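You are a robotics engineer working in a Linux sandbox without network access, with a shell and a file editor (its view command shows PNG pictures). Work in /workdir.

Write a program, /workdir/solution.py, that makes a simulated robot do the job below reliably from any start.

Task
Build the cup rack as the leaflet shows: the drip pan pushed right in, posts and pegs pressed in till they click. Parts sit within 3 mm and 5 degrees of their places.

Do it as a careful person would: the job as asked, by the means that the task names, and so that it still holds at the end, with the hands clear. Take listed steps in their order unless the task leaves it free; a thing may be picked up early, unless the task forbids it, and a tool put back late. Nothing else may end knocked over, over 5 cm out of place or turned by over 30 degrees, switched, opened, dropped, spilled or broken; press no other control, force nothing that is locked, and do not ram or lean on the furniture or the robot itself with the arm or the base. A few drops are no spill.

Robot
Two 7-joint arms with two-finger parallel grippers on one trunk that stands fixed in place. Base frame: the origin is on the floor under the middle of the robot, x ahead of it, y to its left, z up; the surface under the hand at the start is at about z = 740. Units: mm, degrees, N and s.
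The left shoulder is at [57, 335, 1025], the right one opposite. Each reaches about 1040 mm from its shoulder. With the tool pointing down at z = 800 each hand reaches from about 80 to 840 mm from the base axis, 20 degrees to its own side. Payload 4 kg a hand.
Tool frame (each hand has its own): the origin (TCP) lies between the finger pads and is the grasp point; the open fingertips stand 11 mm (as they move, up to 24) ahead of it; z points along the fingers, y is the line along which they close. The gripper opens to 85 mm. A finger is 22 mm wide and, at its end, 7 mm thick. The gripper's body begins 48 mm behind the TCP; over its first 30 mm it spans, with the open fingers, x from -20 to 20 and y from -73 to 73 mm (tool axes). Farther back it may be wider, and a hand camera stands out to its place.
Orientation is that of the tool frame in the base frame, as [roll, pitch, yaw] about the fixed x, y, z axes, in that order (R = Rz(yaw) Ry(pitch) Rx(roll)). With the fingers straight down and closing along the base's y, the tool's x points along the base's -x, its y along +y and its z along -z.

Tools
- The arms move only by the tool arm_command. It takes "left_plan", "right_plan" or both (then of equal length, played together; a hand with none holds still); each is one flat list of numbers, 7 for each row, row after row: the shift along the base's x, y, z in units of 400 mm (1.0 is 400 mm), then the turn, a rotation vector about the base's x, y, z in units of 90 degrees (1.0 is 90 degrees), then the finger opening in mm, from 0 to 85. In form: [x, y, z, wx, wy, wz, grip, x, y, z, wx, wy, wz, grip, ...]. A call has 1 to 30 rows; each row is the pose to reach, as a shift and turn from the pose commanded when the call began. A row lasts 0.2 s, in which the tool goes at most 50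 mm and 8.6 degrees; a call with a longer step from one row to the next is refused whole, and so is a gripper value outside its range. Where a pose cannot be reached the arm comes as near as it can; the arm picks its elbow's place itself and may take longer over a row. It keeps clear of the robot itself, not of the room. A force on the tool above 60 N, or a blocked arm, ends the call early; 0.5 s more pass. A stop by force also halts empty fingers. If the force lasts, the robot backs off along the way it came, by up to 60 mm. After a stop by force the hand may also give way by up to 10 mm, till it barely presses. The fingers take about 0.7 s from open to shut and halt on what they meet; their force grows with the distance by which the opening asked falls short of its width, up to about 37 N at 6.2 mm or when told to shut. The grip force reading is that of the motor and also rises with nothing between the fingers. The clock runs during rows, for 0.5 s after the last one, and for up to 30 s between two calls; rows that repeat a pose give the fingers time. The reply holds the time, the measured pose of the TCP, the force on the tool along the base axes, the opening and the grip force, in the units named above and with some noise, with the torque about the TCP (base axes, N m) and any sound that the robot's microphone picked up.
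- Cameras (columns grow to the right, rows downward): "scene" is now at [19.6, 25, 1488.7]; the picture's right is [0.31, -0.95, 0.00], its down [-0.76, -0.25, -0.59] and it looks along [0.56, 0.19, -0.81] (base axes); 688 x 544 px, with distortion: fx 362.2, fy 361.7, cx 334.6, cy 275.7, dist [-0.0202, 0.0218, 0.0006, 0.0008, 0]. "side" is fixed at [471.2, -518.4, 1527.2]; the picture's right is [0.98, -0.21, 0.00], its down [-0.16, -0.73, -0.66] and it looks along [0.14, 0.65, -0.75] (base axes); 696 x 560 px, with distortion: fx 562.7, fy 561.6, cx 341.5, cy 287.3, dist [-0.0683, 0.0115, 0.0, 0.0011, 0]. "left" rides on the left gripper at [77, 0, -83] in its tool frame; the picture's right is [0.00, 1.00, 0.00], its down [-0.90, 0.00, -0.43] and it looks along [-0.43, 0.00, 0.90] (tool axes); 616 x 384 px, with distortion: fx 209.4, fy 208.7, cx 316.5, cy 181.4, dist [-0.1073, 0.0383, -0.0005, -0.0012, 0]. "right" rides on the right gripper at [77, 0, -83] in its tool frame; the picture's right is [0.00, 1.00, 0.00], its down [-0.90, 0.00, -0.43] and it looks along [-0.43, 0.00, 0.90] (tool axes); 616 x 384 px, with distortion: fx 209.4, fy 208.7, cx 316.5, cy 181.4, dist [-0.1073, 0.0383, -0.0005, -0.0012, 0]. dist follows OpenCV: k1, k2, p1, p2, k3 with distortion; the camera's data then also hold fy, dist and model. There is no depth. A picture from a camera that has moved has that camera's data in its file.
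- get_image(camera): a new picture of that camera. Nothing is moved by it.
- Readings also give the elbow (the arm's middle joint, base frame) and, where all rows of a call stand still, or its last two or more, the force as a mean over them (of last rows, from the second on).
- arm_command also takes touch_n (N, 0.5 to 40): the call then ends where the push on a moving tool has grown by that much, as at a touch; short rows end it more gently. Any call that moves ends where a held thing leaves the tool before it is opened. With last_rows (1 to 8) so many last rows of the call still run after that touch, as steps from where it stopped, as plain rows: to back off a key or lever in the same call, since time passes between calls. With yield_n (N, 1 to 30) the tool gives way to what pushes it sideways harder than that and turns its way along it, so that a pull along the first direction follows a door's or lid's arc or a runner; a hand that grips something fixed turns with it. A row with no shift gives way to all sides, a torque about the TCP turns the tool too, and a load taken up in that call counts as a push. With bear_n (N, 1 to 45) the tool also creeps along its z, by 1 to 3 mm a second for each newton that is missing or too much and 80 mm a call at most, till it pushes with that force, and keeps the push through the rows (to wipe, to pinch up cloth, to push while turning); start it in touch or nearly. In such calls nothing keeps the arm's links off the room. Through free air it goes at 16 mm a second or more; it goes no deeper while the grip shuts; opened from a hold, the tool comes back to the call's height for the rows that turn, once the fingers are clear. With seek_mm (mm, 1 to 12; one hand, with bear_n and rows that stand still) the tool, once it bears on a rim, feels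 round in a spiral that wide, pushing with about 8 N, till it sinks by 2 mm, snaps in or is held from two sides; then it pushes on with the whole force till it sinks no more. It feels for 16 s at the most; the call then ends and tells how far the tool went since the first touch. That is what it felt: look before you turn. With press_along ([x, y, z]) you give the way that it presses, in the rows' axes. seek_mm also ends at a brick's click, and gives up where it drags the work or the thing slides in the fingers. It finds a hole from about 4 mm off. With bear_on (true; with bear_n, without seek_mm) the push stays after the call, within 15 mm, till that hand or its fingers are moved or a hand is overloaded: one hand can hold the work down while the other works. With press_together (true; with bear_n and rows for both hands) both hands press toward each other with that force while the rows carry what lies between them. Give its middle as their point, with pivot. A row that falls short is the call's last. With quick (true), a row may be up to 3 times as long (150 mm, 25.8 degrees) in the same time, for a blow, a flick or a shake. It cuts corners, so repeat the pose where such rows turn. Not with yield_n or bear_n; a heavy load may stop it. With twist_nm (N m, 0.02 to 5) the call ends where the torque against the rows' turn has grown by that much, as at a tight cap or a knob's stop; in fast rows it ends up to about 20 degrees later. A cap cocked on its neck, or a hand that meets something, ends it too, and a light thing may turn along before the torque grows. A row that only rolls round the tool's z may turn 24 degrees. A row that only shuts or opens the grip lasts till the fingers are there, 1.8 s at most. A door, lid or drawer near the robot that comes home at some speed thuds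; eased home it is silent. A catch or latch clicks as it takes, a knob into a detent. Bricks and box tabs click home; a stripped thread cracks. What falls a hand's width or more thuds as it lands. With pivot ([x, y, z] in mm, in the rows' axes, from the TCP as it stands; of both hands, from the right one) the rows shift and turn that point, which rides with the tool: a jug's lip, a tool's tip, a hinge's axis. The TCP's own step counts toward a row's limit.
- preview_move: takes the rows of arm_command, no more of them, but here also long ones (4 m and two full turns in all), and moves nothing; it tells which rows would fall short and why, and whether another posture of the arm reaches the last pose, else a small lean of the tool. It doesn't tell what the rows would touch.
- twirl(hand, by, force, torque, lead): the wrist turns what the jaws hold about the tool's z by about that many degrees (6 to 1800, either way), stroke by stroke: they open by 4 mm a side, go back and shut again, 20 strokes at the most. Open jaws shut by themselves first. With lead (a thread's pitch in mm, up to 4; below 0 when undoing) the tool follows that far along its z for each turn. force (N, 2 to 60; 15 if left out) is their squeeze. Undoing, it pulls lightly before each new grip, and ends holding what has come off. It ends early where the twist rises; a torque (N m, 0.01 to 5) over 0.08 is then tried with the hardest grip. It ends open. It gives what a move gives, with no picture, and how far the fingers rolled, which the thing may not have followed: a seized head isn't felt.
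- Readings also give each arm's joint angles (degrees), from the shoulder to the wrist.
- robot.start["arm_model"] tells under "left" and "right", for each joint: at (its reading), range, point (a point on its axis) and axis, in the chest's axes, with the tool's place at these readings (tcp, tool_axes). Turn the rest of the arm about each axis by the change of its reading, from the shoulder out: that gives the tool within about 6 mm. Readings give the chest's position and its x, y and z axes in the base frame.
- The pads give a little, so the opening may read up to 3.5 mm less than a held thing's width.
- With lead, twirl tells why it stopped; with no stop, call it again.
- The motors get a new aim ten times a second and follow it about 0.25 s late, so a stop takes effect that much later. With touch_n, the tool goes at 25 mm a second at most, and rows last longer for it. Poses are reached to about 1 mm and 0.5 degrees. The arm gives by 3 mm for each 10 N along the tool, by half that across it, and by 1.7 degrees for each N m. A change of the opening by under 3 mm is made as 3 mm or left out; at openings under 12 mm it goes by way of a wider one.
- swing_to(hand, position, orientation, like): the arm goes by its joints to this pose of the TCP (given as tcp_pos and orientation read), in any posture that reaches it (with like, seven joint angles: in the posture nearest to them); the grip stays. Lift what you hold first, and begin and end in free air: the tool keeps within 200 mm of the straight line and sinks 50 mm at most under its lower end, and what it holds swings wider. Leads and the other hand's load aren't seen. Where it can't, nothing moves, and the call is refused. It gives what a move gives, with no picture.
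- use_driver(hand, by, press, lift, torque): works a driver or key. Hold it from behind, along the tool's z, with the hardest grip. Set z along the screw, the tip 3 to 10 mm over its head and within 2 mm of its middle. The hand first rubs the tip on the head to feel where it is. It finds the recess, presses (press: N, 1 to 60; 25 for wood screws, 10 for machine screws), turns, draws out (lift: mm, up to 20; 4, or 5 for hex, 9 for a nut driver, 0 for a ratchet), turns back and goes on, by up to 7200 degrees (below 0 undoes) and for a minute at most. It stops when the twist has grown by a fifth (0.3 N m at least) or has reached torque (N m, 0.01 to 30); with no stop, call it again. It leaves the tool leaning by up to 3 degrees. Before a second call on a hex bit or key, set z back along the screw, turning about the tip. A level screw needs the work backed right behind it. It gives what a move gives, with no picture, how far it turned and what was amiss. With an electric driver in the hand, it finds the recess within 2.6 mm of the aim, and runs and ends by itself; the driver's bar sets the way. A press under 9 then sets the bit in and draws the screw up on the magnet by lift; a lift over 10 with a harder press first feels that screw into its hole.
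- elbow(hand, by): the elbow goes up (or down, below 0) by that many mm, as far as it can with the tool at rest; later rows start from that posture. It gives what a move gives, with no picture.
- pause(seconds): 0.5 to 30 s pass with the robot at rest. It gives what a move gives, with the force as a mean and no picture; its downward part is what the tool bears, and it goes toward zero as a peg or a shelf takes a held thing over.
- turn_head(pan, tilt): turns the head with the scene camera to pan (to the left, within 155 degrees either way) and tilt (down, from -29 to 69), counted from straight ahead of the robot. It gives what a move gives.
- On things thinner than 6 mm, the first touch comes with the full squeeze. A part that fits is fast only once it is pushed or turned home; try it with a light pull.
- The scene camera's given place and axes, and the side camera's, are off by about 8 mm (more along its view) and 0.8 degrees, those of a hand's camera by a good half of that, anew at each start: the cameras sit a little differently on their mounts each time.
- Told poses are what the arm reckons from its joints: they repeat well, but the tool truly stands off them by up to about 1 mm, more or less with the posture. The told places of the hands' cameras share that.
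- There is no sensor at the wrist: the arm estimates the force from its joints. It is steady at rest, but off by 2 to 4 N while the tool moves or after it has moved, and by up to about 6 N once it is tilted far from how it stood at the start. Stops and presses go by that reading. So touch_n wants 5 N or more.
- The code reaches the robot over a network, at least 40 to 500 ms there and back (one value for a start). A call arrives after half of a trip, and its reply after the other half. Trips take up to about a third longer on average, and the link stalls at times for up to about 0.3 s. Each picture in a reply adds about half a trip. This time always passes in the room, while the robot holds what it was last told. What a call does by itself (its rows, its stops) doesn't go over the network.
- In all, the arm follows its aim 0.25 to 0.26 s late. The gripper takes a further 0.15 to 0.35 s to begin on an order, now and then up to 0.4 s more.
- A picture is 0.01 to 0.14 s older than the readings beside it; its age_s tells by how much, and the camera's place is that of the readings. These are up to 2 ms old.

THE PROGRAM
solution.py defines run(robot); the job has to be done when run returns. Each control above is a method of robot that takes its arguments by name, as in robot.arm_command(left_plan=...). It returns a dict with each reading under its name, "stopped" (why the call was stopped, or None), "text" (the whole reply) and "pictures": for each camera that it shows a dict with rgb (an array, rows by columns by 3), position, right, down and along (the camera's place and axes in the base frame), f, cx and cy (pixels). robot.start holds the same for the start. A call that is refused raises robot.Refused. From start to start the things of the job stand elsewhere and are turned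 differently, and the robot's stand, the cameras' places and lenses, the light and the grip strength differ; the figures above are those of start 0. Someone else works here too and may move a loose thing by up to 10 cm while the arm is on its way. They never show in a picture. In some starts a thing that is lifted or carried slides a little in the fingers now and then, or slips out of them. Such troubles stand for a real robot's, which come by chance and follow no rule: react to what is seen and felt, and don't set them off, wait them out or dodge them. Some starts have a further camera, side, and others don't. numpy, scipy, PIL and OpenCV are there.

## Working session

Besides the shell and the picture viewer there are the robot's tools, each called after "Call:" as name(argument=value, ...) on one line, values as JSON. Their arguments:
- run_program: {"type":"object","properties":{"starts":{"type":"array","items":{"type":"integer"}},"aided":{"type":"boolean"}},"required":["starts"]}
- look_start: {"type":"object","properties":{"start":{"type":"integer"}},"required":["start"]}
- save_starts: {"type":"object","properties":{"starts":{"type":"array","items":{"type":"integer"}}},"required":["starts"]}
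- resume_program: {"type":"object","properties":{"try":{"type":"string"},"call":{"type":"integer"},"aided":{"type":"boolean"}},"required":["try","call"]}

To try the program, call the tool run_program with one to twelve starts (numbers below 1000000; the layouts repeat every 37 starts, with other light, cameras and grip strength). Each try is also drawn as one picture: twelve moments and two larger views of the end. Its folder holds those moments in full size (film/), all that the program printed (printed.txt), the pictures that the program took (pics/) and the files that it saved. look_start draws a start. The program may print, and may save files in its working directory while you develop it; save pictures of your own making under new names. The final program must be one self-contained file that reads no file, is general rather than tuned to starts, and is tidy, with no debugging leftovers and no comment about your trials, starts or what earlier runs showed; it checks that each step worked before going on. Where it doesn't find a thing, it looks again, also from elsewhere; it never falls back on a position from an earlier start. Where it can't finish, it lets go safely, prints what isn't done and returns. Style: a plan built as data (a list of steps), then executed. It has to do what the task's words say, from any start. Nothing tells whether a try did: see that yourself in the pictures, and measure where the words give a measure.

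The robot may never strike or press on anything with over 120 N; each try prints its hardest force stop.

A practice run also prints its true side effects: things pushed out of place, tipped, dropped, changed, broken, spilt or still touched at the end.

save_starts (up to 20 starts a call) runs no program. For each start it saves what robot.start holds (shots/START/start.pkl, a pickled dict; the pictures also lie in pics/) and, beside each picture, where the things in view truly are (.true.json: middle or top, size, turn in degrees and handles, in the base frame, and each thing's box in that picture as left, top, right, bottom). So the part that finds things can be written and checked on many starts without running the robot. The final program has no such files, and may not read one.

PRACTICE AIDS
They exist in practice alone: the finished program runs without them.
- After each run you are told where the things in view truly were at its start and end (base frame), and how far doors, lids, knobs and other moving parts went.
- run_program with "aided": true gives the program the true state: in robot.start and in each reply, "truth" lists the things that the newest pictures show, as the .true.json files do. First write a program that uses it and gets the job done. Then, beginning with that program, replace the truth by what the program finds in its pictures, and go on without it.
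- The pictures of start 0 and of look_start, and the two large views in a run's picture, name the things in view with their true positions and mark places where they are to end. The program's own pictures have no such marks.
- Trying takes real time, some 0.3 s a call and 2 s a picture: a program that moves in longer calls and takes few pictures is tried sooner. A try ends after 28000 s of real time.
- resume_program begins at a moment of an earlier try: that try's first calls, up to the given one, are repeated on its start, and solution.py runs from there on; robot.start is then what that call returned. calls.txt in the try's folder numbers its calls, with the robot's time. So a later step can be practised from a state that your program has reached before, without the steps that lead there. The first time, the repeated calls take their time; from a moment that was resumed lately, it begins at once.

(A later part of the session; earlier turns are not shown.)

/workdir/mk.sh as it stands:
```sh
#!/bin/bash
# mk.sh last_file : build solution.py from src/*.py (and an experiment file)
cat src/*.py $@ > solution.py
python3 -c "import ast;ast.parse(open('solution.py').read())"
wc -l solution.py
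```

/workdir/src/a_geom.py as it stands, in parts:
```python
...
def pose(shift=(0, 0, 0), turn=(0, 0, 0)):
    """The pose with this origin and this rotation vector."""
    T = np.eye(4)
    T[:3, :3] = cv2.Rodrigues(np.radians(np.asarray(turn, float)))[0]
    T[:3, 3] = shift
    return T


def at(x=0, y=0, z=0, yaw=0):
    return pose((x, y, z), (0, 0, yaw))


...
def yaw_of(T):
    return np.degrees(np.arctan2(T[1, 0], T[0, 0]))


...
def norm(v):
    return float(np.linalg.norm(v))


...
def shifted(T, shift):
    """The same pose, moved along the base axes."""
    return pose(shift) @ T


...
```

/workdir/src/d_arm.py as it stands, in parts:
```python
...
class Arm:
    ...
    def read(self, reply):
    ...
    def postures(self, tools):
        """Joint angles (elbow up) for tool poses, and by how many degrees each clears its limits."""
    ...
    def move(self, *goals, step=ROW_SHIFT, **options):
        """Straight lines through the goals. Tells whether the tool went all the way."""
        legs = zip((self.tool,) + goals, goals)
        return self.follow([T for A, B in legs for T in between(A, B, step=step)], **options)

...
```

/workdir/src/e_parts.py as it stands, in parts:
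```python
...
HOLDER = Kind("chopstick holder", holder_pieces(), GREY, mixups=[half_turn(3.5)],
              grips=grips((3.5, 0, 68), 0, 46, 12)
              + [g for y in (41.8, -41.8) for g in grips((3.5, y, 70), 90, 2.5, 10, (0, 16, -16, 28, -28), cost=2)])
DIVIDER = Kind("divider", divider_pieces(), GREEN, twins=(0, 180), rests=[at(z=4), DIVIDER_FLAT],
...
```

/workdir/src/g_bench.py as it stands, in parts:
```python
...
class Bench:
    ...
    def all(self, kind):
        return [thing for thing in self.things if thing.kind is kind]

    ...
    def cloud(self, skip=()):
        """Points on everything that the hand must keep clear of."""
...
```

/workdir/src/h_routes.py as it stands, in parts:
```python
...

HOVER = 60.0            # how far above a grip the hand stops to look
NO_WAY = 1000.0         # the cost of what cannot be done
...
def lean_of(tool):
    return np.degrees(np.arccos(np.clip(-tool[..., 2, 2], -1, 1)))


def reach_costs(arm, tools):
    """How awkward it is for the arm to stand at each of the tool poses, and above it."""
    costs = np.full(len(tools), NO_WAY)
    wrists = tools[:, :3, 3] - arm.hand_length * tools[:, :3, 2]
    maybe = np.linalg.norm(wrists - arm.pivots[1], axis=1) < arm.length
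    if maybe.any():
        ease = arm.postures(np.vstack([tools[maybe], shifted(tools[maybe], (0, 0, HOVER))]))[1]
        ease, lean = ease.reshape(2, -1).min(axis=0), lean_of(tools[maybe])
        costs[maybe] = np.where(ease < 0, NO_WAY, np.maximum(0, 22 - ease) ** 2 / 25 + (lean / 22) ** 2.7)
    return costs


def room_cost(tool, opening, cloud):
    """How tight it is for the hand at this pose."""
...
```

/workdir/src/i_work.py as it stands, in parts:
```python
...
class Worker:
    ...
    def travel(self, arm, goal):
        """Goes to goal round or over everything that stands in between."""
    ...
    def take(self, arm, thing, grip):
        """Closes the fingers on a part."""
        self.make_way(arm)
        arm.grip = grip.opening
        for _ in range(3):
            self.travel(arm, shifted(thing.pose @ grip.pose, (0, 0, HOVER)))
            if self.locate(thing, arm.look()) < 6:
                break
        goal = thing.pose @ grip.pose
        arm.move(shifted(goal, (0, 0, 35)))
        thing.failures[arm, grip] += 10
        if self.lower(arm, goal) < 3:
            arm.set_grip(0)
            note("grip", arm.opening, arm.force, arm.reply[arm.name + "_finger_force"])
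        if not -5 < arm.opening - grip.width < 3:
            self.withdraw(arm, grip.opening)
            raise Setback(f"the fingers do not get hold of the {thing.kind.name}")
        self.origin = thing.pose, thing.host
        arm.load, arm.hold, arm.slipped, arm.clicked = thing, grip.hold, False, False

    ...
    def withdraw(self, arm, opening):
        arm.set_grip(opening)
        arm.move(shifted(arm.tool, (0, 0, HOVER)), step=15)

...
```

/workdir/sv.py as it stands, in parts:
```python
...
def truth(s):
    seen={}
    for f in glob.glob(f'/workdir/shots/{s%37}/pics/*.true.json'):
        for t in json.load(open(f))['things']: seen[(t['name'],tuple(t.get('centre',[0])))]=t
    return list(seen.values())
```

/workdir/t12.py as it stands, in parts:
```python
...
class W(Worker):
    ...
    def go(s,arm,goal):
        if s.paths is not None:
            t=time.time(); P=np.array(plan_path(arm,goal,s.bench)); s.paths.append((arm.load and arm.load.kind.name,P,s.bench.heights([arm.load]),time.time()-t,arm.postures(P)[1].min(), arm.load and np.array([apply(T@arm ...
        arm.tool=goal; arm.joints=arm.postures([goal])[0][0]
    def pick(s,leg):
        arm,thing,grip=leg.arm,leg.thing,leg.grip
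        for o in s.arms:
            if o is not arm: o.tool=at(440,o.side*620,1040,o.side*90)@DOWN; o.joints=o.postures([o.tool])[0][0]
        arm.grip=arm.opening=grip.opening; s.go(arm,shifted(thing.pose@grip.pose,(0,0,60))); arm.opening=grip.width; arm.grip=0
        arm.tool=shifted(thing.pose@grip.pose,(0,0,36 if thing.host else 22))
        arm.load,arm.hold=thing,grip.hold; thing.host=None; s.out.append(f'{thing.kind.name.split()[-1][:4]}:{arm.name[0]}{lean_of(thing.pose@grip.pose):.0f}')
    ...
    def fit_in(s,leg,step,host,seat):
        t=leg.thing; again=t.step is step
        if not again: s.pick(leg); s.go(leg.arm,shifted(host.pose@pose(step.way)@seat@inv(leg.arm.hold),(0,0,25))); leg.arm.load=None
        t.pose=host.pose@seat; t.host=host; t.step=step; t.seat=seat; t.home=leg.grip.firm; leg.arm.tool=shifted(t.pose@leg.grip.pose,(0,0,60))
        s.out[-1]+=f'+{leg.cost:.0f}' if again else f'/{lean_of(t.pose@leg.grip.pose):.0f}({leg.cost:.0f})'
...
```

```bash
cd /workdir && python3 - <<'E'
from t12 import *
w=W(18); h=w.bench.all(HOLDER)[0]; print(h.pose[:2,3],yaw_of(h.pose)); cloud=w.bench.cloud([h]); r=w.arms[1]
for g in HOLDER.grips:
    T=h.pose@g.pose
    if T[0,2]>0.2: print(round(float(lean_of(T))),g.width,T[:3,2].round(2),T[:3,0].round(2),[r.postures([shifted(T,(0,0,z))])[1].round() for z in (0,60)],r.postures([shifted(T,(0,0,60))])[0].round(),round(room_cost(T,g.opening,cloud)))
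# farthest parts over all layouts
out=[]
for k in range(37):
    for t in truth(k):
        if t['name'] in ('saucer comb','chopstick holder','carrying bar','drip pan','upper tier','cup rack base'):
            c=np.array(t['centre'][:2]); d=min(norm(c-[57,335]),norm(c-[57,-335]))
            if d>(800 if t['name'] in('saucer comb','chopstick holder') else 730): out.append((round(d),k,t['name'][-5:],t['yaw']))
print(sorted(out)[::-1])
E
```

```text
[ 931. -209.] 26.999999999999993
32 46 [ 0.24 -0.47 -0.85] [-0.39  0.76 -0.53] [array([-99.]), array([-99.])] [[25. 99.  0.  5. 45. 92. 84.]] 670
32 46 [ 0.24 -0.47 -0.85] [ 0.39 -0.76  0.53] [array([-99.]), array([-99.])] [[ 25.  99.   0.   5.  45.  92. -96.]] 670
16 2.5 [ 0.25  0.13 -0.96] [-0.86 -0.44 -0.28] [array([-99.]), array([-99.])] [[   6.  128.    0.    5. -179.  148.  160.]] 0
28 2.5 [ 0.42  0.21 -0.88] [-0.79 -0.4  -0.47] [array([3.]), array([-99.])] [[   7.   78.    0.    5.  -10.   72. -159.]] 0
16 2.5 [ 0.25  0.13 -0.96] [0.86 0.44 0.28] [array([-99.]), array([-99.])] [[   6.  128.    0.    5. -179.  148.  -20.]] 457
28 2.5 [ 0.42  0.21 -0.88] [0.79 0.4  0.47] [array([3.]), array([-99.])] [[  7.  78.   0.   5. -10.  72.  21.]] 0
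16 2.5 [ 0.25  0.13 -0.96] [-0.86 -0.44 -0.28] [array([-99.]), array([-99.])] [[   1.  140.    0.    5. -178.  133.  156.]] 458
28 2.5 [ 0.42  0.21 -0.88] [-0.79 -0.4  -0.47] [array([-99.]), array([-99.])] [[  -2.  105.    0.    5.  -28.  135. -109.]] 7
16 2.5 [ 0.25  0.13 -0.96] [0.86 0.44 0.28] [array([-99.]), array([-99.])] [[   1.  140.    0.    5. -178.  133.  -24.]] 1000
28 2.5 [ 0.42  0.21 -0.88] [0.79 0.4  0.47] [array([-99.]), array([-99.])] [[ -2. 105.   0.   5. -28. 135.  71.]] 1000
[(883, 18, 'older', 27.0), (859, 24, ' comb', 179.0), (850, 15, 'older', 94.0), (845, 20, ' comb', 180.0), (844, 6, 'older', -75.0), (836, 36, 'p pan', -180.0), (833, 8, ' comb', -179.0), (832, 4, ' comb', -119.0), (830, 14, ' comb', 2.0), (826, 27, ' comb', -173.0), (826, 1, 'older', -50.0), (822, 5, ' comb', 176.0), (821, 25, ' comb', -122.0), (818, 6, ' comb', -179.0), (809, 33, 'older', 59.0), (807, 28, 'p pan', 7.0), (805, 9, ' comb', -103.0), (804, 12, ' comb', -95.0), (804, 10, ' comb', 32.0), (795, 17, 'p pan', -87.0), (781, 24, 'p pan', -86.0), (775, 34, 'p pan', -96.0), (772, 14, 'p pan', 1.0), (766, 8, 'p pan', -90.0), (762, 8, 'g bar', -17.0), (750, 34, 'g bar', -10.0), (750, 22, 'g bar', -177.0), (750, 3, 'g bar', -11.0), (748, 29, 'p pan', -87.0), (746, 25, 'p pan', -89.0), (745, 24, 'g bar', -162.0), (744, 22, 'p pan', -95.0), (743, 23, 'p pan', 147.0), (743, 7, 'g bar', 16.0), (743, 6, 'g bar', 170.0), (743, 4, 'p pan', -89.0), (742, 12, 'g bar', 176.0), (740, 13, 'p pan', -92.0), (739, 20, 'p pan', 8.0), (736, 31, 'p pan', -96.0), (733, 14, 'g bar', 85.0)]
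```

```bash
cd /workdir && cat > ed.py <<'E'
def sub(p, a, b, n=1):
    p='/workdir/src/'+p if '/' not in p and not p.startswith('x_') else p
    s=open(p).read(); assert s.count(a)>=1,(p,a[:60]); open(p,'w').write(s.replace(a,b) if n==0 else s.replace(a,b,n))
def cut(p, a, z, b):
    p='/workdir/src/'+p if '/' not in p and not p.startswith('x_') else p
    s=open(p).read(); i=s.index(a); j=s.index(z,i) if z else len(s); open(p,'w').write(s[:i]+b+s[j:])
E
python3 - <<'E'
from ed import *
sub('h_routes.py','HOVER = 60.0            # how far above a grip the hand stops to look','HOVER = at(z=-60)       # where the hand stops to look, on its way to a grip')
sub('h_routes.py','''        ease = arm.postures(np.vstack([tools[maybe], shifted(tools[maybe], (0, 0, HOVER))]))[1]
''','''        ease = arm.postures(np.vstack([shifted(tools[maybe], (0, 0, 20)), tools[maybe] @ HOVER]))[1]
''')
sub('h_routes.py','each of the tool poses, and above it.','each of the tool poses, and to come and go.')
sub('i_work.py','self.travel(arm, shifted(thing.pose @ grip.pose, (0, 0, HOVER)))','self.travel(arm, thing.pose @ grip.pose @ HOVER)')
sub('i_work.py','arm.move(shifted(goal, (0, 0, 35)))','arm.move(goal @ at(z=-35))')
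sub('i_work.py','arm.move(shifted(arm.tool, (0, 0, HOVER)), step=15)','arm.move(arm.tool @ HOVER, step=15)')
sub('e_parts.py','(0, 16, -16, 28, -28), cost=2','(0, 16, -16, 28, -28, 38, -38), cost=2')
s=open('t12.py').read().replace("shifted(thing.pose@grip.pose,(0,0,60))","thing.pose@grip.pose@HOVER").replace("shifted(t.pose@leg.grip.pose,(0,0,60))","t.pose@leg.grip.pose@HOVER"); open('t12.py','w').write(s)
E
(python3 t12.py 24 15 & python3 t12.py 18 36; wait); ./mk.sh x_dev.py
```

```text
18 30s bar:l0> base:l16> pan:r0> pan:l16/16(7) comb:l16/16(1) hold:r28/28(30) divi:r16/16(5) post:l16/16(1) post:r16/16(1) post:r0/0(0) post:r0/0(0) tier:l0/0(0) peg:l32/61(38)+0 peg:l32/61(38)+0 peg:l32/61(41)+0 bar:l0/0(0) bar:l0/0(0)
24 38s base:l16> pan:r0/0(23) comb:l32/32(33) hold:r0/0(6) divi:l16/16(5) post:r0/0(0) post:r0/0(0) post:r16/16(1) post:r0/0(0) tier:l0/0(0) peg:r0/0(0) peg:r32/61(44)+0 peg:l0> peg:r45/48(35)+0 bar:l0/0(0) bar:l16/16(1)
36 47s base:l16> pan:l32> pan:r16/16(7) comb:l16/16(8) hold:r0/0(2) divi:l16/16(5) post:l0/0(0) post:l16/16(1) post:r0/0(0) post:r16/16(1) tier:l16/16(1) peg:l32/61(41)+0 peg:r0> peg:r45/48(35)+0 peg:r58/35(57)+0 bar:l0/0(0) bar:l0> bar:r16/16(1)
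15 40s bar:l0> base:l16> pan:r16> pan:r0/0(16) comb:l16/16(14) hold:r32/32(6) divi:l16/16(5) post:r0/0(0) post:l16/16(1) post:r0/0(0) post:r16/16(1) tier:l0/0(0) peg:r0/0(0) peg:r32/61(46)+0 peg:l0> peg:r45/48(35)+0 bar:l0/0(0) bar:l0/0(2)
1895 solution.py
```

Call:
run_program(starts=[0,2,6,8,12,14,18,20,29,36], aided=true)

```text
start 0: the program ran to its end; ended at 995 s after 552 calls; force stops 0; side effects: none; picture: runs/013_start0/film.png
truly, at the start (base frame, mm): cup rack base middle [553.0, 250.0, 768.0], turned -135.0 degrees; drip pan middle [724.0, -65.0, 755.0], turned -90.0 degrees; saucer comb middle [807.0, 556.0, 763.0], turned 22.0 degrees; chopstick holder middle [775.0, -207.0, 780.0], turned 83.0 degrees; divider middle [488.0, 34.0, 789.0], turned -97.0 degrees; upper tier middle [572.0, 607.0, 752.0], turned 85.0 degrees; carrying bar middle [718.0, 361.0, 757.0], turned 178.0 degrees; carrying bar middle [746.0, 188.0, 757.0], turned 5.0 degrees; rack post middle [599.0, -38.0, 816.0], turned 93.0 degrees; rack post middle [602.0, -98.0, 816.0], turned 93.0 degrees; rack post middle [605.0, -158.0, 816.0], turned 93.0 degrees; rack post middle [609.0, -218.0, 816.0], turned 93.0 degrees; cup peg middle [479.0, -68.0, 748.0], turned 54.0 degrees; cup peg middle [451.0, -114.0, 748.0], turned 139.0 degrees; cup peg middle [473.0, -195.0, 748.0], turned -166.0 degrees; post block middle [582.0, -129.0, 752.0], turned -87.0 degrees
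truly, at the end (base frame, mm): cup rack base middle [404.0, 117.0, 768.0], turned -140.0 degrees; drip pan middle [393.0, 128.0, 759.0], turned -140.0 degrees; saucer comb middle [405.0, 118.0, 791.0], turned -140.0 degrees; chopstick holder middle [312.0, 41.0, 785.0], turned -140.0 degrees; divider middle [309.0, 39.0, 794.0], turned 40.0 degrees; upper tier middle [404.0, 117.0, 893.0], turned -140.0 degrees; carrying bar middle [718.0, 361.0, 757.0], turned 178.0 degrees; carrying bar middle [746.0, 188.0, 757.0], turned 5.0 degrees; rack post middle [358.0, 3.0, 848.0], turned 40.0 degrees; rack post middle [524.0, 141.0, 848.0], turned 39.0 degrees; rack post middle [284.0, 93.0, 848.0], turned 40.0 degrees; rack post middle [451.0, 230.0, 848.0], turned 39.0 degrees; cup peg middle [435.0, 178.0, 908.0], turned -138.0 degrees; cup peg middle [404.0, 117.0, 919.0], turned 78.0 degrees; cup peg middle [358.0, 78.0, 919.0], turned -56.0 degrees; sealing ring middle [544.0, -445.0, 754.0], turned 90.0 degrees
Not done: peg
Not done: carrying bar
Not done: carrying bar

start 2: the program ran to its end; ended at 1108 s after 532 calls; force stops 0; side effects: none; picture: runs/013_start2/film.png
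truly, at the start (base frame, mm): cup rack base middle [611.0, 203.0, 768.0], turned -92.0 degrees; drip pan middle [740.0, -113.0, 755.0], turned -92.0 degrees; saucer comb middle [677.0, 448.0, 763.0], turned 96.0 degrees; chopstick holder middle [789.0, -265.0, 780.0], turned -92.0 degrees; divider middle [398.0, 135.0, 789.0], turned -101.0 degrees; upper tier middle [473.0, 494.0, 752.0], turned 93.0 degrees; carrying bar middle [423.0, 267.0, 757.0], turned 128.0 degrees; carrying bar middle [745.0, 95.0, 757.0], turned 164.0 degrees; rack post middle [610.0, -65.0, 816.0], turned 90.0 degrees; rack post middle [610.0, -125.0, 816.0], turned 90.0 degrees; rack post middle [610.0, -185.0, 816.0], turned 90.0 degrees; rack post middle [610.0, -245.0, 816.0], turned 90.0 degrees; cup peg middle [471.0, -72.0, 748.0], turned 170.0 degrees; cup peg middle [564.0, -155.0, 782.0], turned 90.0 degrees; cup peg middle [494.0, -213.0, 748.0], turned 0.0 degrees; post block middle [588.0, -155.0, 752.0], turned -90.0 degrees
truly, at the end (base frame, mm): cup rack base middle [403.0, -56.0, 768.0], turned -132.0 degrees; drip pan middle [391.0, -46.0, 759.0], turned -132.0 degrees; saucer comb middle [404.0, -55.0, 791.0], turned 48.0 degrees; chopstick holder middle [322.0, -144.0, 785.0], turned -132.0 degrees; divider middle [320.0, -147.0, 794.0], turned 48.0 degrees; upper tier middle [404.0, -55.0, 893.0], turned -132.0 degrees; carrying bar middle [331.0, -136.0, 922.0], turned -132.0 degrees; carrying bar middle [476.0, 24.0, 922.0], turned 48.0 degrees; rack post middle [432.0, 63.0, 848.0], turned 54.0 degrees; rack post middle [374.0, -175.0, 848.0], turned 48.0 degrees; rack post middle [288.0, -97.0, 848.0], turned 138.0 degrees; rack post middle [519.0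, -15.0, 848.0], turned 48.0 degrees; cup peg middle [444.0, -11.0, 919.0], turned 85.0 degrees; cup peg middle [363.0, -100.0, 919.0], turned 41.0 degrees; cup peg middle [404.0, -56.0, 919.0], turned 59.0 degrees; sealing ring middle [544.0, -495.0, 754.0], turned 90.0 degrees

start 6: the program ran to its end; ended at 651 s after 312 calls; force stops 0; side effects: none; picture: runs/013_start6/film.png
truly, at the start (base frame, mm): cup rack base middle [480.0, 190.0, 768.0], turned 153.0 degrees; drip pan middle [712.0, -130.0, 755.0], turned -93.0 degrees; saucer comb middle [856.0, 511.0, 763.0], turned -179.0 degrees; chopstick holder middle [891.0, -203.0, 780.0], turned -75.0 degrees; divider middle [543.0, 14.0, 789.0], turned -61.0 degrees; upper tier middle [538.0, 436.0, 752.0], turned -165.0 degrees; carrying bar middle [686.0, 202.0, 757.0], turned -179.0 degrees; carrying bar middle [755.0, 81.0, 757.0], turned 170.0 degrees; rack post middle [589.0, -85.0, 816.0], turned 89.0 degrees; rack post middle [588.0, -145.0, 816.0], turned 89.0 degrees; rack post middle [586.0, -205.0, 816.0], turned 89.0 degrees; rack post middle [585.0, -265.0, 816.0], turned 89.0 degrees; cup peg middle [516.0, -83.0, 748.0], turned 13.0 degrees; cup peg middle [450.0, -102.0, 748.0], turned -143.0 degrees; cup peg middle [459.0, -154.0, 748.0], turned 56.0 degrees; post block middle [565.0, -174.0, 752.0], turned -91.0 degrees
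truly, at the end (base frame, mm): cup rack base middle [403.0, 91.0, 768.0], turned -139.0 degrees; drip pan middle [392.0, 104.0, 759.0], turned -139.0 degrees; saucer comb middle [403.0, 91.0, 791.0], turned 41.0 degrees; chopstick holder middle [938.0, -306.0, 783.0], turned 163.0 degrees; divider middle [543.0, 14.0, 789.0], turned -61.0 degrees; upper tier middle [538.0, 436.0, 752.0], turned -165.0 degrees; carrying bar middle [686.0, 202.0, 757.0], turned -179.0 degrees; carrying bar middle [755.0, 81.0, 757.0], turned 170.0 degrees; rack post middle [589.0, -85.0, 816.0], turned 89.0 degrees; rack post middle [588.0, -145.0, 816.0], turned 89.0 degrees; rack post middle [586.0, -205.0, 816.0], turned 89.0 degrees; rack post middle [585.0, -265.0, 816.0], turned 89.0 degrees; cup peg middle [516.0, -83.0, 748.0], turned 13.0 degrees; cup peg middle [450.0, -102.0, 748.0], turned -143.0 degrees; cup peg middle [459.0, -154.0, 748.0], turned 56.0 degrees; sealing ring middle [544.0, -495.0, 754.0], turned 90.0 degrees
Not done: chopstick holder
Not done: divider
Not done: post
Not done: post
Not done: post
Not done: post
Not done: upper tier
Not done: peg
Not done: peg
Not done: peg
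Not done: carrying bar
Not done: carrying bar

start 8: the program ran to its end; ended at 756 s after 384 calls; force stops 0; side effects: none; picture: runs/013_start8/film.png
truly, at the start (base frame, mm): cup rack base middle [528.0, 260.0, 768.0], turned -3.0 degrees; drip pan middle [774.0, -65.0, 755.0], turned -90.0 degrees; saucer comb middle [853.0, 579.0, 763.0], turned -179.0 degrees; chopstick holder middle [743.0, -213.0, 780.0], turned -105.0 degrees; divider middle [653.0, 118.0, 789.0], turned -54.0 degrees; upper tier middle [602.0, 504.0, 752.0], turned 71.0 degrees; carrying bar middle [748.0, 355.0, 757.0], turned -6.0 degrees; carrying bar middle [786.0, 114.0, 757.0], turned -17.0 degrees; rack post middle [641.0, 0.0, 816.0], turned 90.0 degrees; rack post middle [641.0, -60.0, 816.0], turned 90.0 degrees; rack post middle [641.0, -120.0, 816.0], turned 90.0 degrees; rack post middle [641.0, -180.0, 816.0], turned 90.0 degrees; cup peg middle [526.0, 39.0, 748.0], turned 35.0 degrees; cup peg middle [537.0, -72.0, 748.0], turned -155.0 degrees; cup peg middle [540.0, -200.0, 748.0], turned -85.0 degrees; post block middle [619.0, -90.0, 752.0], turned -90.0 degrees
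truly, at the end (base frame, mm): cup rack base middle [357.0, 83.0, 768.0], turned 89.0 degrees; drip pan middle [373.0, 83.0, 759.0], turned 89.0 degrees; saucer comb middle [357.0, 83.0, 791.0], turned -91.0 degrees; chopstick holder middle [360.0, 202.0, 785.0], turned 89.0 degrees; divider middle [361.0, 206.0, 794.0], turned 89.0 degrees; upper tier middle [357.0, 82.0, 893.0], turned 89.0 degrees; carrying bar middle [359.0, 190.0, 922.0], turned -91.0 degrees; carrying bar middle [355.0, -25.0, 922.0], turned 89.0 degrees; rack post middle [413.0, -27.0, 848.0], turned -91.0 degrees; rack post middle [302.0, 192.0, 848.0], turned -91.0 degrees; rack post middle [297.0, -24.0, 848.0], turned -91.0 degrees; rack post middle [418.0, 189.0, 848.0], turned -91.0 degrees; cup peg middle [358.0, 142.0, 919.0], turned 49.0 degrees; cup peg middle [357.0, 82.0, 919.0], turned -56.0 degrees; cup peg middle [356.0, 22.0, 919.0], turned -61.0 degrees; sealing ring middle [594.0, -445.0, 754.0], turned 90.0 degrees

start 12: the program ran to its end; ended at 902 s after 424 calls; force stops 0; side effects: none; picture: runs/013_start12/film.png
truly, at the start (base frame, mm): cup rack base middle [576.0, 195.0, 768.0], turned -14.0 degrees; drip pan middle [724.0, -115.0, 755.0], turned -90.0 degrees; saucer comb middle [833.0, 546.0, 763.0], turned -95.0 degrees; chopstick holder middle [760.0, -250.0, 780.0], turned -94.0 degrees; divider middle [549.0, 46.0, 789.0], turned -107.0 degrees; upper tier middle [539.0, 450.0, 752.0], turned -57.0 degrees; carrying bar middle [749.0, 276.0, 757.0], turned 177.0 degrees; carrying bar middle [752.0, 74.0, 757.0], turned 176.0 degrees; rack post middle [596.0, -88.0, 816.0], turned 94.0 degrees; rack post middle [600.0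, -148.0, 816.0], turned 94.0 degrees; rack post middle [603.0, -208.0, 816.0], turned 94.0 degrees; rack post middle [607.0, -267.0, 816.0], turned 94.0 degrees; cup peg middle [480.0, 6.0, 748.0], turned -103.0 degrees; cup peg middle [484.0, -104.0, 748.0], turned 162.0 degrees; cup peg middle [500.0, -206.0, 748.0], turned 179.0 degrees; post block middle [580.0, -179.0, 752.0], turned -86.0 degrees
truly, at the end (base frame, mm): cup rack base middle [298.0, 161.0, 768.0], turned 90.0 degrees; drip pan middle [313.0, 161.0, 759.0], turned 90.0 degrees; saucer comb middle [297.0, 161.0, 791.0], turned 90.0 degrees; chopstick holder middle [297.0, 280.0, 785.0], turned 90.0 degrees; divider middle [297.0, 284.0, 794.0], turned -90.0 degrees; upper tier middle [299.0, 161.0, 893.0], turned -90.0 degrees; carrying bar middle [298.0, 268.0, 922.0], turned 90.0 degrees; carrying bar middle [299.0, 53.0, 922.0], turned 90.0 degrees; rack post middle [240.0, 53.0, 848.0], turned -90.0 degrees; rack post middle [356.0, 269.0, 848.0], turned 1.0 degrees; rack post middle [356.0, 53.0, 848.0], turned -90.0 degrees; rack post middle [240.0, 269.0, 848.0], turned -90.0 degrees; cup peg middle [299.0, 161.0, 919.0], turned -50.0 degrees; cup peg middle [299.0, 101.0, 919.0], turned 43.0 degrees; cup peg middle [298.0, 221.0, 919.0], turned -46.0 degrees; sealing ring middle [544.0, -495.0, 754.0], turned 90.0 degrees

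start 14: the program ran to its end; ended at 727 s after 344 calls; force stops 0; side effects: none; picture: runs/013_start14/film.png
truly, at the start (base frame, mm): cup rack base middle [714.0, 255.0, 768.0], turned -97.0 degrees; drip pan middle [790.0, -93.0, 755.0], turned 1.0 degrees; saucer comb middle [848.0, 587.0, 763.0], turned 2.0 degrees; chopstick holder middle [744.0, -218.0, 780.0], turned -92.0 degrees; divider middle [600.0, 82.0, 789.0], turned -89.0 degrees; upper tier middle [591.0, 555.0, 752.0], turned -34.0 degrees; carrying bar middle [466.0, 269.0, 757.0], turned -65.0 degrees; carrying bar middle [727.0, 37.0, 757.0], turned 85.0 degrees; rack post middle [611.0, -63.0, 816.0], turned 58.0 degrees; rack post middle [580.0, -114.0, 816.0], turned 58.0 degrees; rack post middle [548.0, -165.0, 816.0], turned 58.0 degrees; rack post middle [517.0, -216.0, 816.0], turned 58.0 degrees; cup peg middle [525.0, 0.0, 748.0], turned 58.0 degrees; cup peg middle [493.0, -102.0, 748.0], turned 169.0 degrees; cup peg middle [465.0, -138.0, 748.0], turned 157.0 degrees; post block middle [545.0, -128.0, 752.0], turned -122.0 degrees
truly, at the end (base frame, mm): cup rack base middle [432.0, 91.0, 768.0], turned -131.0 degrees; drip pan middle [388.0, 130.0, 759.0], turned -131.0 degrees; saucer comb middle [848.0, 587.0, 763.0], turned 2.0 degrees; chopstick holder middle [744.0, -218.0, 780.0], turned -92.0 degrees; divider middle [600.0, 82.0, 789.0], turned -89.0 degrees; upper tier middle [591.0, 555.0, 752.0], turned -34.0 degrees; carrying bar middle [435.0, 346.0, 757.0], turned -77.0 degrees; carrying bar middle [727.0, 37.0, 757.0], turned 85.0 degrees; rack post middle [611.0, -63.0, 816.0], turned 58.0 degrees; rack post middle [580.0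, -114.0, 816.0], turned 58.0 degrees; rack post middle [548.0, -165.0, 816.0], turned 58.0 degrees; rack post middle [517.0, -216.0, 816.0], turned 58.0 degrees; cup peg middle [525.0, 0.0, 748.0], turned 58.0 degrees; cup peg middle [493.0, -102.0, 748.0], turned 169.0 degrees; cup peg middle [465.0, -138.0, 748.0], turned 157.0 degrees; sealing ring middle [594.0, -445.0, 754.0], turned 90.0 degrees
Not done: drip pan
Not done: saucer comb
Not done: chopstick holder
Not done: divider
Not done: post
Not done: post
Not done: post
Not done: post
Not done: upper tier
Not done: peg
Not done: peg
Not done: peg
Not done: carrying bar
Not done: carrying bar

start 18: the program ran to its end; ended at 785 s after 352 calls; force stops 0; side effects: none; picture: runs/013_start18/film.png
truly, at the start (base frame, mm): cup rack base middle [576.0, 133.0, 768.0], turned -3.0 degrees; drip pan middle [700.0, -228.0, 755.0], turned -91.0 degrees; saucer comb middle [815.0, 460.0, 763.0], turned 82.0 degrees; chopstick holder middle [931.0, -209.0, 780.0], turned 27.0 degrees; divider middle [543.0, -95.0, 789.0], turned -91.0 degrees; upper tier middle [561.0, 421.0, 752.0], turned 36.0 degrees; carrying bar middle [746.0, 229.0, 757.0], turned -179.0 degrees; carrying bar middle [486.0, 0.0, 757.0], turned -63.0 degrees; rack post middle [586.0, -183.0, 816.0], turned 91.0 degrees; rack post middle [586.0, -243.0, 816.0], turned 91.0 degrees; rack post middle [587.0, -303.0, 816.0], turned 91.0 degrees; rack post middle [587.0, -363.0, 816.0], turned 91.0 degrees; cup peg middle [458.0, -123.0, 748.0], turned -103.0 degrees; cup peg middle [450.0, -211.0, 748.0], turned 152.0 degrees; cup peg middle [455.0, -326.0, 748.0], turned 170.0 degrees; slotted block middle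 [543.0, -95.0, 752.0], turned -91.0 degrees
truly, at the end (base frame, mm): cup rack base middle [297.0, 159.0, 768.0], turned 91.0 degrees; drip pan middle [312.0, 159.0, 759.0], turned 91.0 degrees; saucer comb middle [298.0, 159.0, 791.0], turned -90.0 degrees; chopstick holder middle [931.0, -209.0, 780.0], turned 27.0 degrees; divider middle [543.0, -95.0, 789.0], turned -91.0 degrees; upper tier middle [561.0, 421.0, 752.0], turned 36.0 degrees; carrying bar middle [746.0, 229.0, 757.0], turned -179.0 degrees; carrying bar middle [486.0, 0.0, 757.0], turned -63.0 degrees; rack post middle [586.0, -183.0, 816.0], turned 91.0 degrees; rack post middle [586.0, -243.0, 816.0], turned 91.0 degrees; rack post middle [587.0, -303.0, 816.0], turned 91.0 degrees; rack post middle [587.0, -363.0, 816.0], turned 91.0 degrees; cup peg middle [458.0, -123.0, 748.0], turned -103.0 degrees; cup peg middle [450.0, -211.0, 748.0], turned 152.0 degrees; cup peg middle [455.0, -326.0, 748.0], turned 170.0 degrees; sealing ring middle [544.0, -595.0, 754.0], turned 90.0 degrees
Not done: chopstick holder
Not done: divider
Not done: post
Not done: post
Not done: post
Not done: post
Not done: upper tier
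Not done: peg
Not done: peg
Not done: peg
Not done: carrying bar
Not done: carrying bar

start 20: the program ran to its end; ended at 452 s after 256 calls; force stops 0; side effects: none; picture: runs/013_start20/film.png
truly, at the start (base frame, mm): cup rack base middle [533.0, 282.0, 768.0], turned -94.0 degrees; drip pan middle [749.0, -76.0, 755.0], turned 8.0 degrees; saucer comb middle [870.0, 566.0, 763.0], turned 180.0 degrees; chopstick holder middle [834.0, -235.0, 780.0], turned -76.0 degrees; divider middle [652.0, 150.0, 789.0], turned -94.0 degrees; upper tier middle [569.0, 555.0, 752.0], turned -3.0 degrees; carrying bar middle [742.0, 434.0, 757.0], turned 178.0 degrees; carrying bar middle [711.0, 266.0, 757.0], turned -151.0 degrees; rack post middle [616.0, -24.0, 816.0], turned 83.0 degrees; rack post middle [608.0, -83.0, 816.0], turned 83.0 degrees; rack post middle [601.0, -143.0, 816.0], turned 83.0 degrees; rack post middle [593.0, -202.0, 816.0], turned 83.0 degrees; cup peg middle [465.0, -69.0, 748.0], turned 148.0 degrees; cup peg middle [473.0, -124.0, 748.0], turned -130.0 degrees; cup peg middle [464.0, -207.0, 748.0], turned -54.0 degrees; post block middle [583.0, -110.0, 752.0], turned -97.0 degrees
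truly, at the end (base frame, mm): cup rack base middle [340.0, 121.0, 768.0], turned 80.0 degrees; drip pan middle [755.0, -91.0, 755.0], turned 8.0 degrees; saucer comb middle [870.0, 566.0, 763.0], turned 180.0 degrees; chopstick holder middle [834.0, -235.0, 780.0], turned -76.0 degrees; divider middle [652.0, 150.0, 789.0], turned -94.0 degrees; upper tier middle [569.0, 555.0, 752.0], turned -3.0 degrees; carrying bar middle [742.0, 434.0, 757.0], turned 178.0 degrees; carrying bar middle [711.0, 266.0, 757.0], turned -151.0 degrees; rack post middle [616.0, -24.0, 816.0], turned 83.0 degrees; rack post middle [608.0, -83.0, 816.0], turned 83.0 degrees; rack post middle [601.0, -143.0, 816.0], turned 83.0 degrees; rack post middle [593.0, -202.0, 816.0], turned 83.0 degrees; cup peg middle [465.0, -69.0, 748.0], turned 148.0 degrees; cup peg middle [473.0, -124.0, 748.0], turned -130.0 degrees; cup peg middle [464.0, -207.0, 748.0], turned -54.0 degrees; sealing ring middle [544.0, -445.0, 754.0], turned 90.0 degrees
Not done: drip pan
Not done: saucer comb
Not done: chopstick holder
Not done: divider
Not done: post
Not done: post
Not done: post
Not done: post
Not done: upper tier
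Not done: peg
Not done: peg
Not done: peg
Not done: carrying bar
Not done: carrying bar

start 29: the program ran to its end; ended at 969 s after 432 calls; force stops 0; side effects: none; picture: runs/013_start29/film.png
truly, at the start (base frame, mm): cup rack base middle [474.0, 268.0, 768.0], turned -7.0 degrees; drip pan middle [750.0, -53.0, 755.0], turned -87.0 degrees; saucer comb middle [771.0, 489.0, 763.0], turned -89.0 degrees; chopstick holder middle [785.0, -219.0, 780.0], turned -96.0 degrees; divider middle [562.0, 98.0, 789.0], turned -107.0 degrees; upper tier middle [588.0, 591.0, 752.0], turned 73.0 degrees; carrying bar middle [687.0, 231.0, 757.0], turned 80.0 degrees; carrying bar middle [695.0, 124.0, 757.0], turned -39.0 degrees; rack post middle [641.0, 0.0, 816.0], turned 90.0 degrees; rack post middle [641.0, -60.0, 816.0], turned 90.0 degrees; rack post middle [641.0, -120.0, 816.0], turned 90.0 degrees; rack post middle [641.0, -180.0, 816.0], turned 90.0 degrees; cup peg middle [509.0, -27.0, 748.0], turned -155.0 degrees; cup peg middle [557.0, -80.0, 748.0], turned 142.0 degrees; cup peg middle [488.0, -111.0, 748.0], turned -151.0 degrees; slotted block middle [562.0, 98.0, 752.0], turned -107.0 degrees
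truly, at the end (base frame, mm): cup rack base middle [422.0, 143.0, 768.0], turned -132.0 degrees; drip pan middle [411.0, 153.0, 759.0], turned -132.0 degrees; saucer comb middle [413.0, 123.0, 815.0], turned 49.0 degrees; chopstick holder middle [867.0, -205.0, 780.0], turned -94.0 degrees; divider middle [562.0, 98.0, 789.0], turned -107.0 degrees; upper tier middle [588.0, 591.0, 752.0], turned 73.0 degrees; carrying bar middle [687.0, 231.0, 757.0], turned 80.0 degrees; carrying bar middle [695.0, 124.0, 757.0], turned -39.0 degrees; rack post middle [641.0, 0.0, 816.0], turned 90.0 degrees; rack post middle [641.0, -60.0, 816.0], turned 90.0 degrees; rack post middle [641.0, -120.0, 816.0], turned 90.0 degrees; rack post middle [641.0, -180.0, 816.0], turned 90.0 degrees; cup peg middle [509.0, -27.0, 748.0], turned -155.0 degrees; cup peg middle [557.0, -80.0, 748.0], turned 142.0 degrees; cup peg middle [488.0, -111.0, 748.0], turned -151.0 degrees; sealing ring middle [594.0, -445.0, 754.0], turned 90.0 degrees
Not done: chopstick holder
Not done: divider
Not done: post
Not done: post
Not done: post
Not done: post
Not done: upper tier
Not done: peg
Not done: peg
Not done: peg
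Not done: carrying bar
Not done: carrying bar

start 36: the program ran to its end; ended at 1040 s after 508 calls; force stops 0; side effects: none; picture: runs/013_start36/film.png
truly, at the start (base frame, mm): cup rack base middle [624.0, 283.0, 768.0], turned -89.0 degrees; drip pan middle [838.0, -38.0, 755.0], turned -180.0 degrees; saucer comb middle [745.0, 674.0, 763.0], turned 81.0 degrees; chopstick holder middle [731.0, -175.0, 780.0], turned -89.0 degrees; divider middle [488.0, 172.0, 789.0], turned -83.0 degrees; upper tier middle [464.0, 583.0, 752.0], turned 67.0 degrees; carrying bar middle [749.0, 436.0, 757.0], turned 10.0 degrees; carrying bar middle [454.0, 350.0, 757.0], turned 130.0 degrees; rack post middle [623.0, 33.0, 816.0], turned 88.0 degrees; rack post middle [620.0, -27.0, 816.0], turned 88.0 degrees; rack post middle [618.0, -87.0, 816.0], turned 88.0 degrees; rack post middle [616.0, -147.0, 816.0], turned 88.0 degrees; cup peg middle [509.0, 29.0, 748.0], turned -163.0 degrees; cup peg middle [521.0, -52.0, 748.0], turned 113.0 degrees; cup peg middle [537.0, -120.0, 748.0], turned -151.0 degrees; water filter base middle [614.0, -635.0, 764.0], turned -90.0 degrees
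truly, at the end (base frame, mm): cup rack base middle [278.0, -200.0, 768.0], turned 90.0 degrees; drip pan middle [293.0, -199.0, 759.0], turned 90.0 degrees; saucer comb middle [277.0, -200.0, 791.0], turned -90.0 degrees; chopstick holder middle [282.0, -81.0, 785.0], turned 90.0 degrees; divider middle [281.0, -77.0, 794.0], turned -90.0 degrees; upper tier middle [464.0, 583.0, 752.0], turned 67.0 degrees; carrying bar middle [749.0, 436.0, 757.0], turned 10.0 degrees; carrying bar middle [454.0, 350.0, 757.0], turned 130.0 degrees; rack post middle [695.0, 29.0, 760.0], turned 87.0 degrees; rack post middle [221.0, -92.0, 848.0], turned -90.0 degrees; rack post middle [337.0, -92.0, 848.0], turned -91.0 degrees; rack post middle [219.0, -308.0, 848.0], turned -60.0 degrees; cup peg middle [509.0, 29.0, 748.0], turned -163.0 degrees; cup peg middle [521.0, -52.0, 748.0], turned 113.0 degrees; cup peg middle [537.0, -120.0, 748.0], turned -151.0 degrees; water filter base middle [614.0, -635.0, 764.0], turned -90.0 degrees
Not done: post
Not done: upper tier
Not done: peg
Not done: peg
Not done: peg
Not done: carrying bar
Not done: carrying bar
```

```bash
cd /workdir; cat > lg.sh <<'E'
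#!/bin/bash
# lg.sh run : short story of a run
for d in runs/$1*; do echo "== $d"; grep -E "SETBACK|DROP|REFUSED|Error|DONE|site|  ! |leg " $d/log.txt | grep -v -E "'heard': 'snap'}|hand\): touch|slipped out|left the tool|sank and bears|since the first" | sed -E 's/the commanded pose is now the measured one//; s/stopped in row [0-9]+ //; s/ +/ /g; s/ [0-9]+s / /; s/\.[0-9]+//g; s/SETBACK (the )?/X /; s/there is no way to bring the (.*) to its place/no way \1/; s/None \{.(left|right) hand out of reach, approached as far as the arm can.: .row [0-9]+ /reach /' | awk '/DONE/{printf "%s ", substr($3,1,4); next} / leg /{printf "%s", "."; next} {m=$0; sub(/^#[0-9]+ /,"",m); if (m==last) {printf "^"; next}; last=m; printf "\n  %s | ", substr($0,1,'${2:-110}')}'; echo; done
E
./lg.sh 013
```

```text
== runs/013_start0

  #21 site 14 [400 120] -140 | base .drip .sauc .chop .divi .post .post .post .post .uppe ..peg ..peg ..
  #290 X fingers do not get hold of the peg | 
  #328 X no peg is to be seen | .
  #367 X fingers do not get hold of the peg | 
  #402 X no peg is to be seen | ^^^^
== runs/013_start12

  #21 site 21 [300 160] 90 | base ..
  #63 DROP drip pan [290 -2 819] [348 -80 740] | .drip .
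  #112 X saucer comb is not where it was | .sauc .chop .divi .post .post .post .post .uppe ..peg ..peg ..peg .carr .carr 
== runs/013_start14

  #21 site 48 [340 140] 90 | 
  #25 X carrying bar is not where it was | 
  #48 site 46 [400 120] -130 | base ..
  #97 X base is not where it was | 
  #135 X no drip pan is to be seen | ^^^.
  #276 X drip pan is not in the base | .^.
  #338 X no way drip pan | 
== runs/013_start18

  #36 site 22 [300 160] 90 | base ..drip .sauc 
  #101 X no chopstick holder is to be seen | ^^^^^^^
== runs/013_start2

  #21 site 38 [400 -60] -130 | 
  #48 DROP base [497 68 786] [611 204 740] | 
  #73 site 16 [400 -60] -130 | base ..drip .sauc .
  #164 X chopstick holder is not in the fingers as it should be | .chop .divi .post .post .post .post .uppe .peg ...peg ..
  #432 X peg does not go in | ..peg .carr .carr 
== runs/013_start20

  #21 site 12 [340 120] 80 | base .
  #47 DROP drip pan [749 -75 854] [749 -75 740] | 
  #49 ! reach (row 2: joint 4 at its end (1 is at the shoulder); short by 11 mm and 0 degrees)'} | .
  #75 ! reach (row 2: joint 4 at its end (1 is at the shoulder); short by 5 mm and 3 degrees)'} | 
  #76 ! reach (row 1: joint 4 at its end (1 is at the shoulder); short by 17 mm and 7 degrees)'} | 
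  #77 REFUSED swing_to it found no way there; nothing moved | 
  #78 ! reach (row 1: joint 4 at its end (1 is at the shoulder); short by 24 mm and 4 degrees)'} | 
  #78 X right hand does not get to its place | .
  #105 ! reach (row 2: joint 4 at its end (1 is at the shoulder); short by 6 mm and 3 degrees)'} | 
  #106 ! reach (row 1: joint 4 at its end (1 is at the shoulder); short by 12 mm and 7 degrees)'} | 
  #107 REFUSED swing_to it found no way there; nothing moved | 
  #108 ! reach (row 1: joint 4 at its end (1 is at the shoulder); short by 28 mm and 6 degrees)'} | 
  #108 X right hand does not get to its place | .
  #134 ! reach (row 2: joint 4 at its end (1 is at the shoulder); short by 6 mm and 3 degrees)'} | 
  #135 ! reach (row 1: joint 4 at its end (1 is at the shoulder); short by 17 mm and 7 degrees)'} | 
  #136 REFUSED swing_to it found no way there; nothing moved | 
  #137 ! reach (row 1: joint 4 at its end (1 is at the shoulder); short by 30 mm and 6 degrees)'} | 
  #137 X right hand does not get to its place | .
  #164 ! reach (row 2: joint 4 at its end (1 is at the shoulder); short by 5 mm and 3 degrees)'} | 
  #165 ! reach (row 1: joint 4 at its end (1 is at the shoulder); short by 17 mm and 7 degrees)'} | 
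  #166 REFUSED swing_to it found no way there; nothing moved | 
  #167 ! reach (row 1: joint 4 at its end (1 is at the shoulder); short by 22 mm and 4 degrees)'} | 
  #167 X right hand does not get to its place | .
  #193 ! reach (row 2: joint 4 at its end (1 is at the shoulder); short by 6 mm and 3 degrees)'} | 
  #194 ! reach (row 1: joint 4 at its end (1 is at the shoulder); short by 12 mm and 7 degrees)'} | 
  #195 REFUSED swing_to it found no way there; nothing moved | 
  #196 ! reach (row 1: joint 4 at its end (1 is at the shoulder); short by 24 mm and 6 degrees)'} | 
  #196 X right hand does not get to its place | .
  #223 ! reach (row 2: joint 4 at its end (1 is at the shoulder); short by 6 mm and 3 degrees)'} | 
  #224 ! reach (row 1: joint 4 at its end (1 is at the shoulder); short by 16 mm and 6 degrees)'} | 
  #225 REFUSED swing_to it found no way there; nothing moved | 
  #226 ! reach (row 1: joint 4 at its end (1 is at the shoulder); short by 23 mm and 4 degrees)'} | 
  #226 X right hand does not get to its place | .
  #252 ! reach (row 2: joint 4 at its end (1 is at the shoulder); short by 6 mm and 3 degrees)'} | 
  #253 ! reach (row 1: joint 4 at its end (1 is at the shoulder); short by 12 mm and 7 degrees)'} | 
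  #254 REFUSED swing_to it found no way there; nothing moved | 
  #255 ! reach (row 1: joint 4 at its end (1 is at the shoulder); short by 20 mm and 4 degrees)'} | 
  #255 X right hand does not get to its place | 
== runs/013_start29

  #21 site 36 [420 140] -130 | base ..drip ....sauc .
  #142 X base is not where it was | .^.
  #215 X chopstick holder is not where it was | .
  #249 X base is not where it was | .^.^.^.^
== runs/013_start36

  #23 site 33 [280 -200] 90 | base ..drip .sauc .chop .divi .
  #164 X post does not go in | .post .post .post .
  #258 X post is not where it was | 
  #296 X no post is to be seen | ^^^^.
  #466 X post is not where it was | 
  #505 X no post is to be seen | 
== runs/013_start6

  #21 site 13 [400 100] -140 | base ..drip .sauc .
  #110 X chopstick holder is not in the fingers as it should be | 
  #112 ! reach (row 1: joint 4 at its end (1 is at the shoulder); short by 9 mm and 0 degrees)'} | 
  #113 ! reach (row 7: joint 4 at its end (1 is at the shoulder); short by 12 mm and 0 degrees)'} | 
  #114 REFUSED swing_to it found no way there; nothing moved | 
  #115 ! reach (row 3: joint 4 at its end (1 is at the shoulder); short by 30 mm and 0 degrees)'} | 
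  #117 X right hand does not get to its place | 
  #140 X no chopstick holder is to be seen | ^^^^^
== runs/013_start8

  #21 site 39 [360 80] 90 | base .drip .sauc .chop .divi .post .post .post .post .uppe ..peg ..peg ...peg .carr .carr 
```

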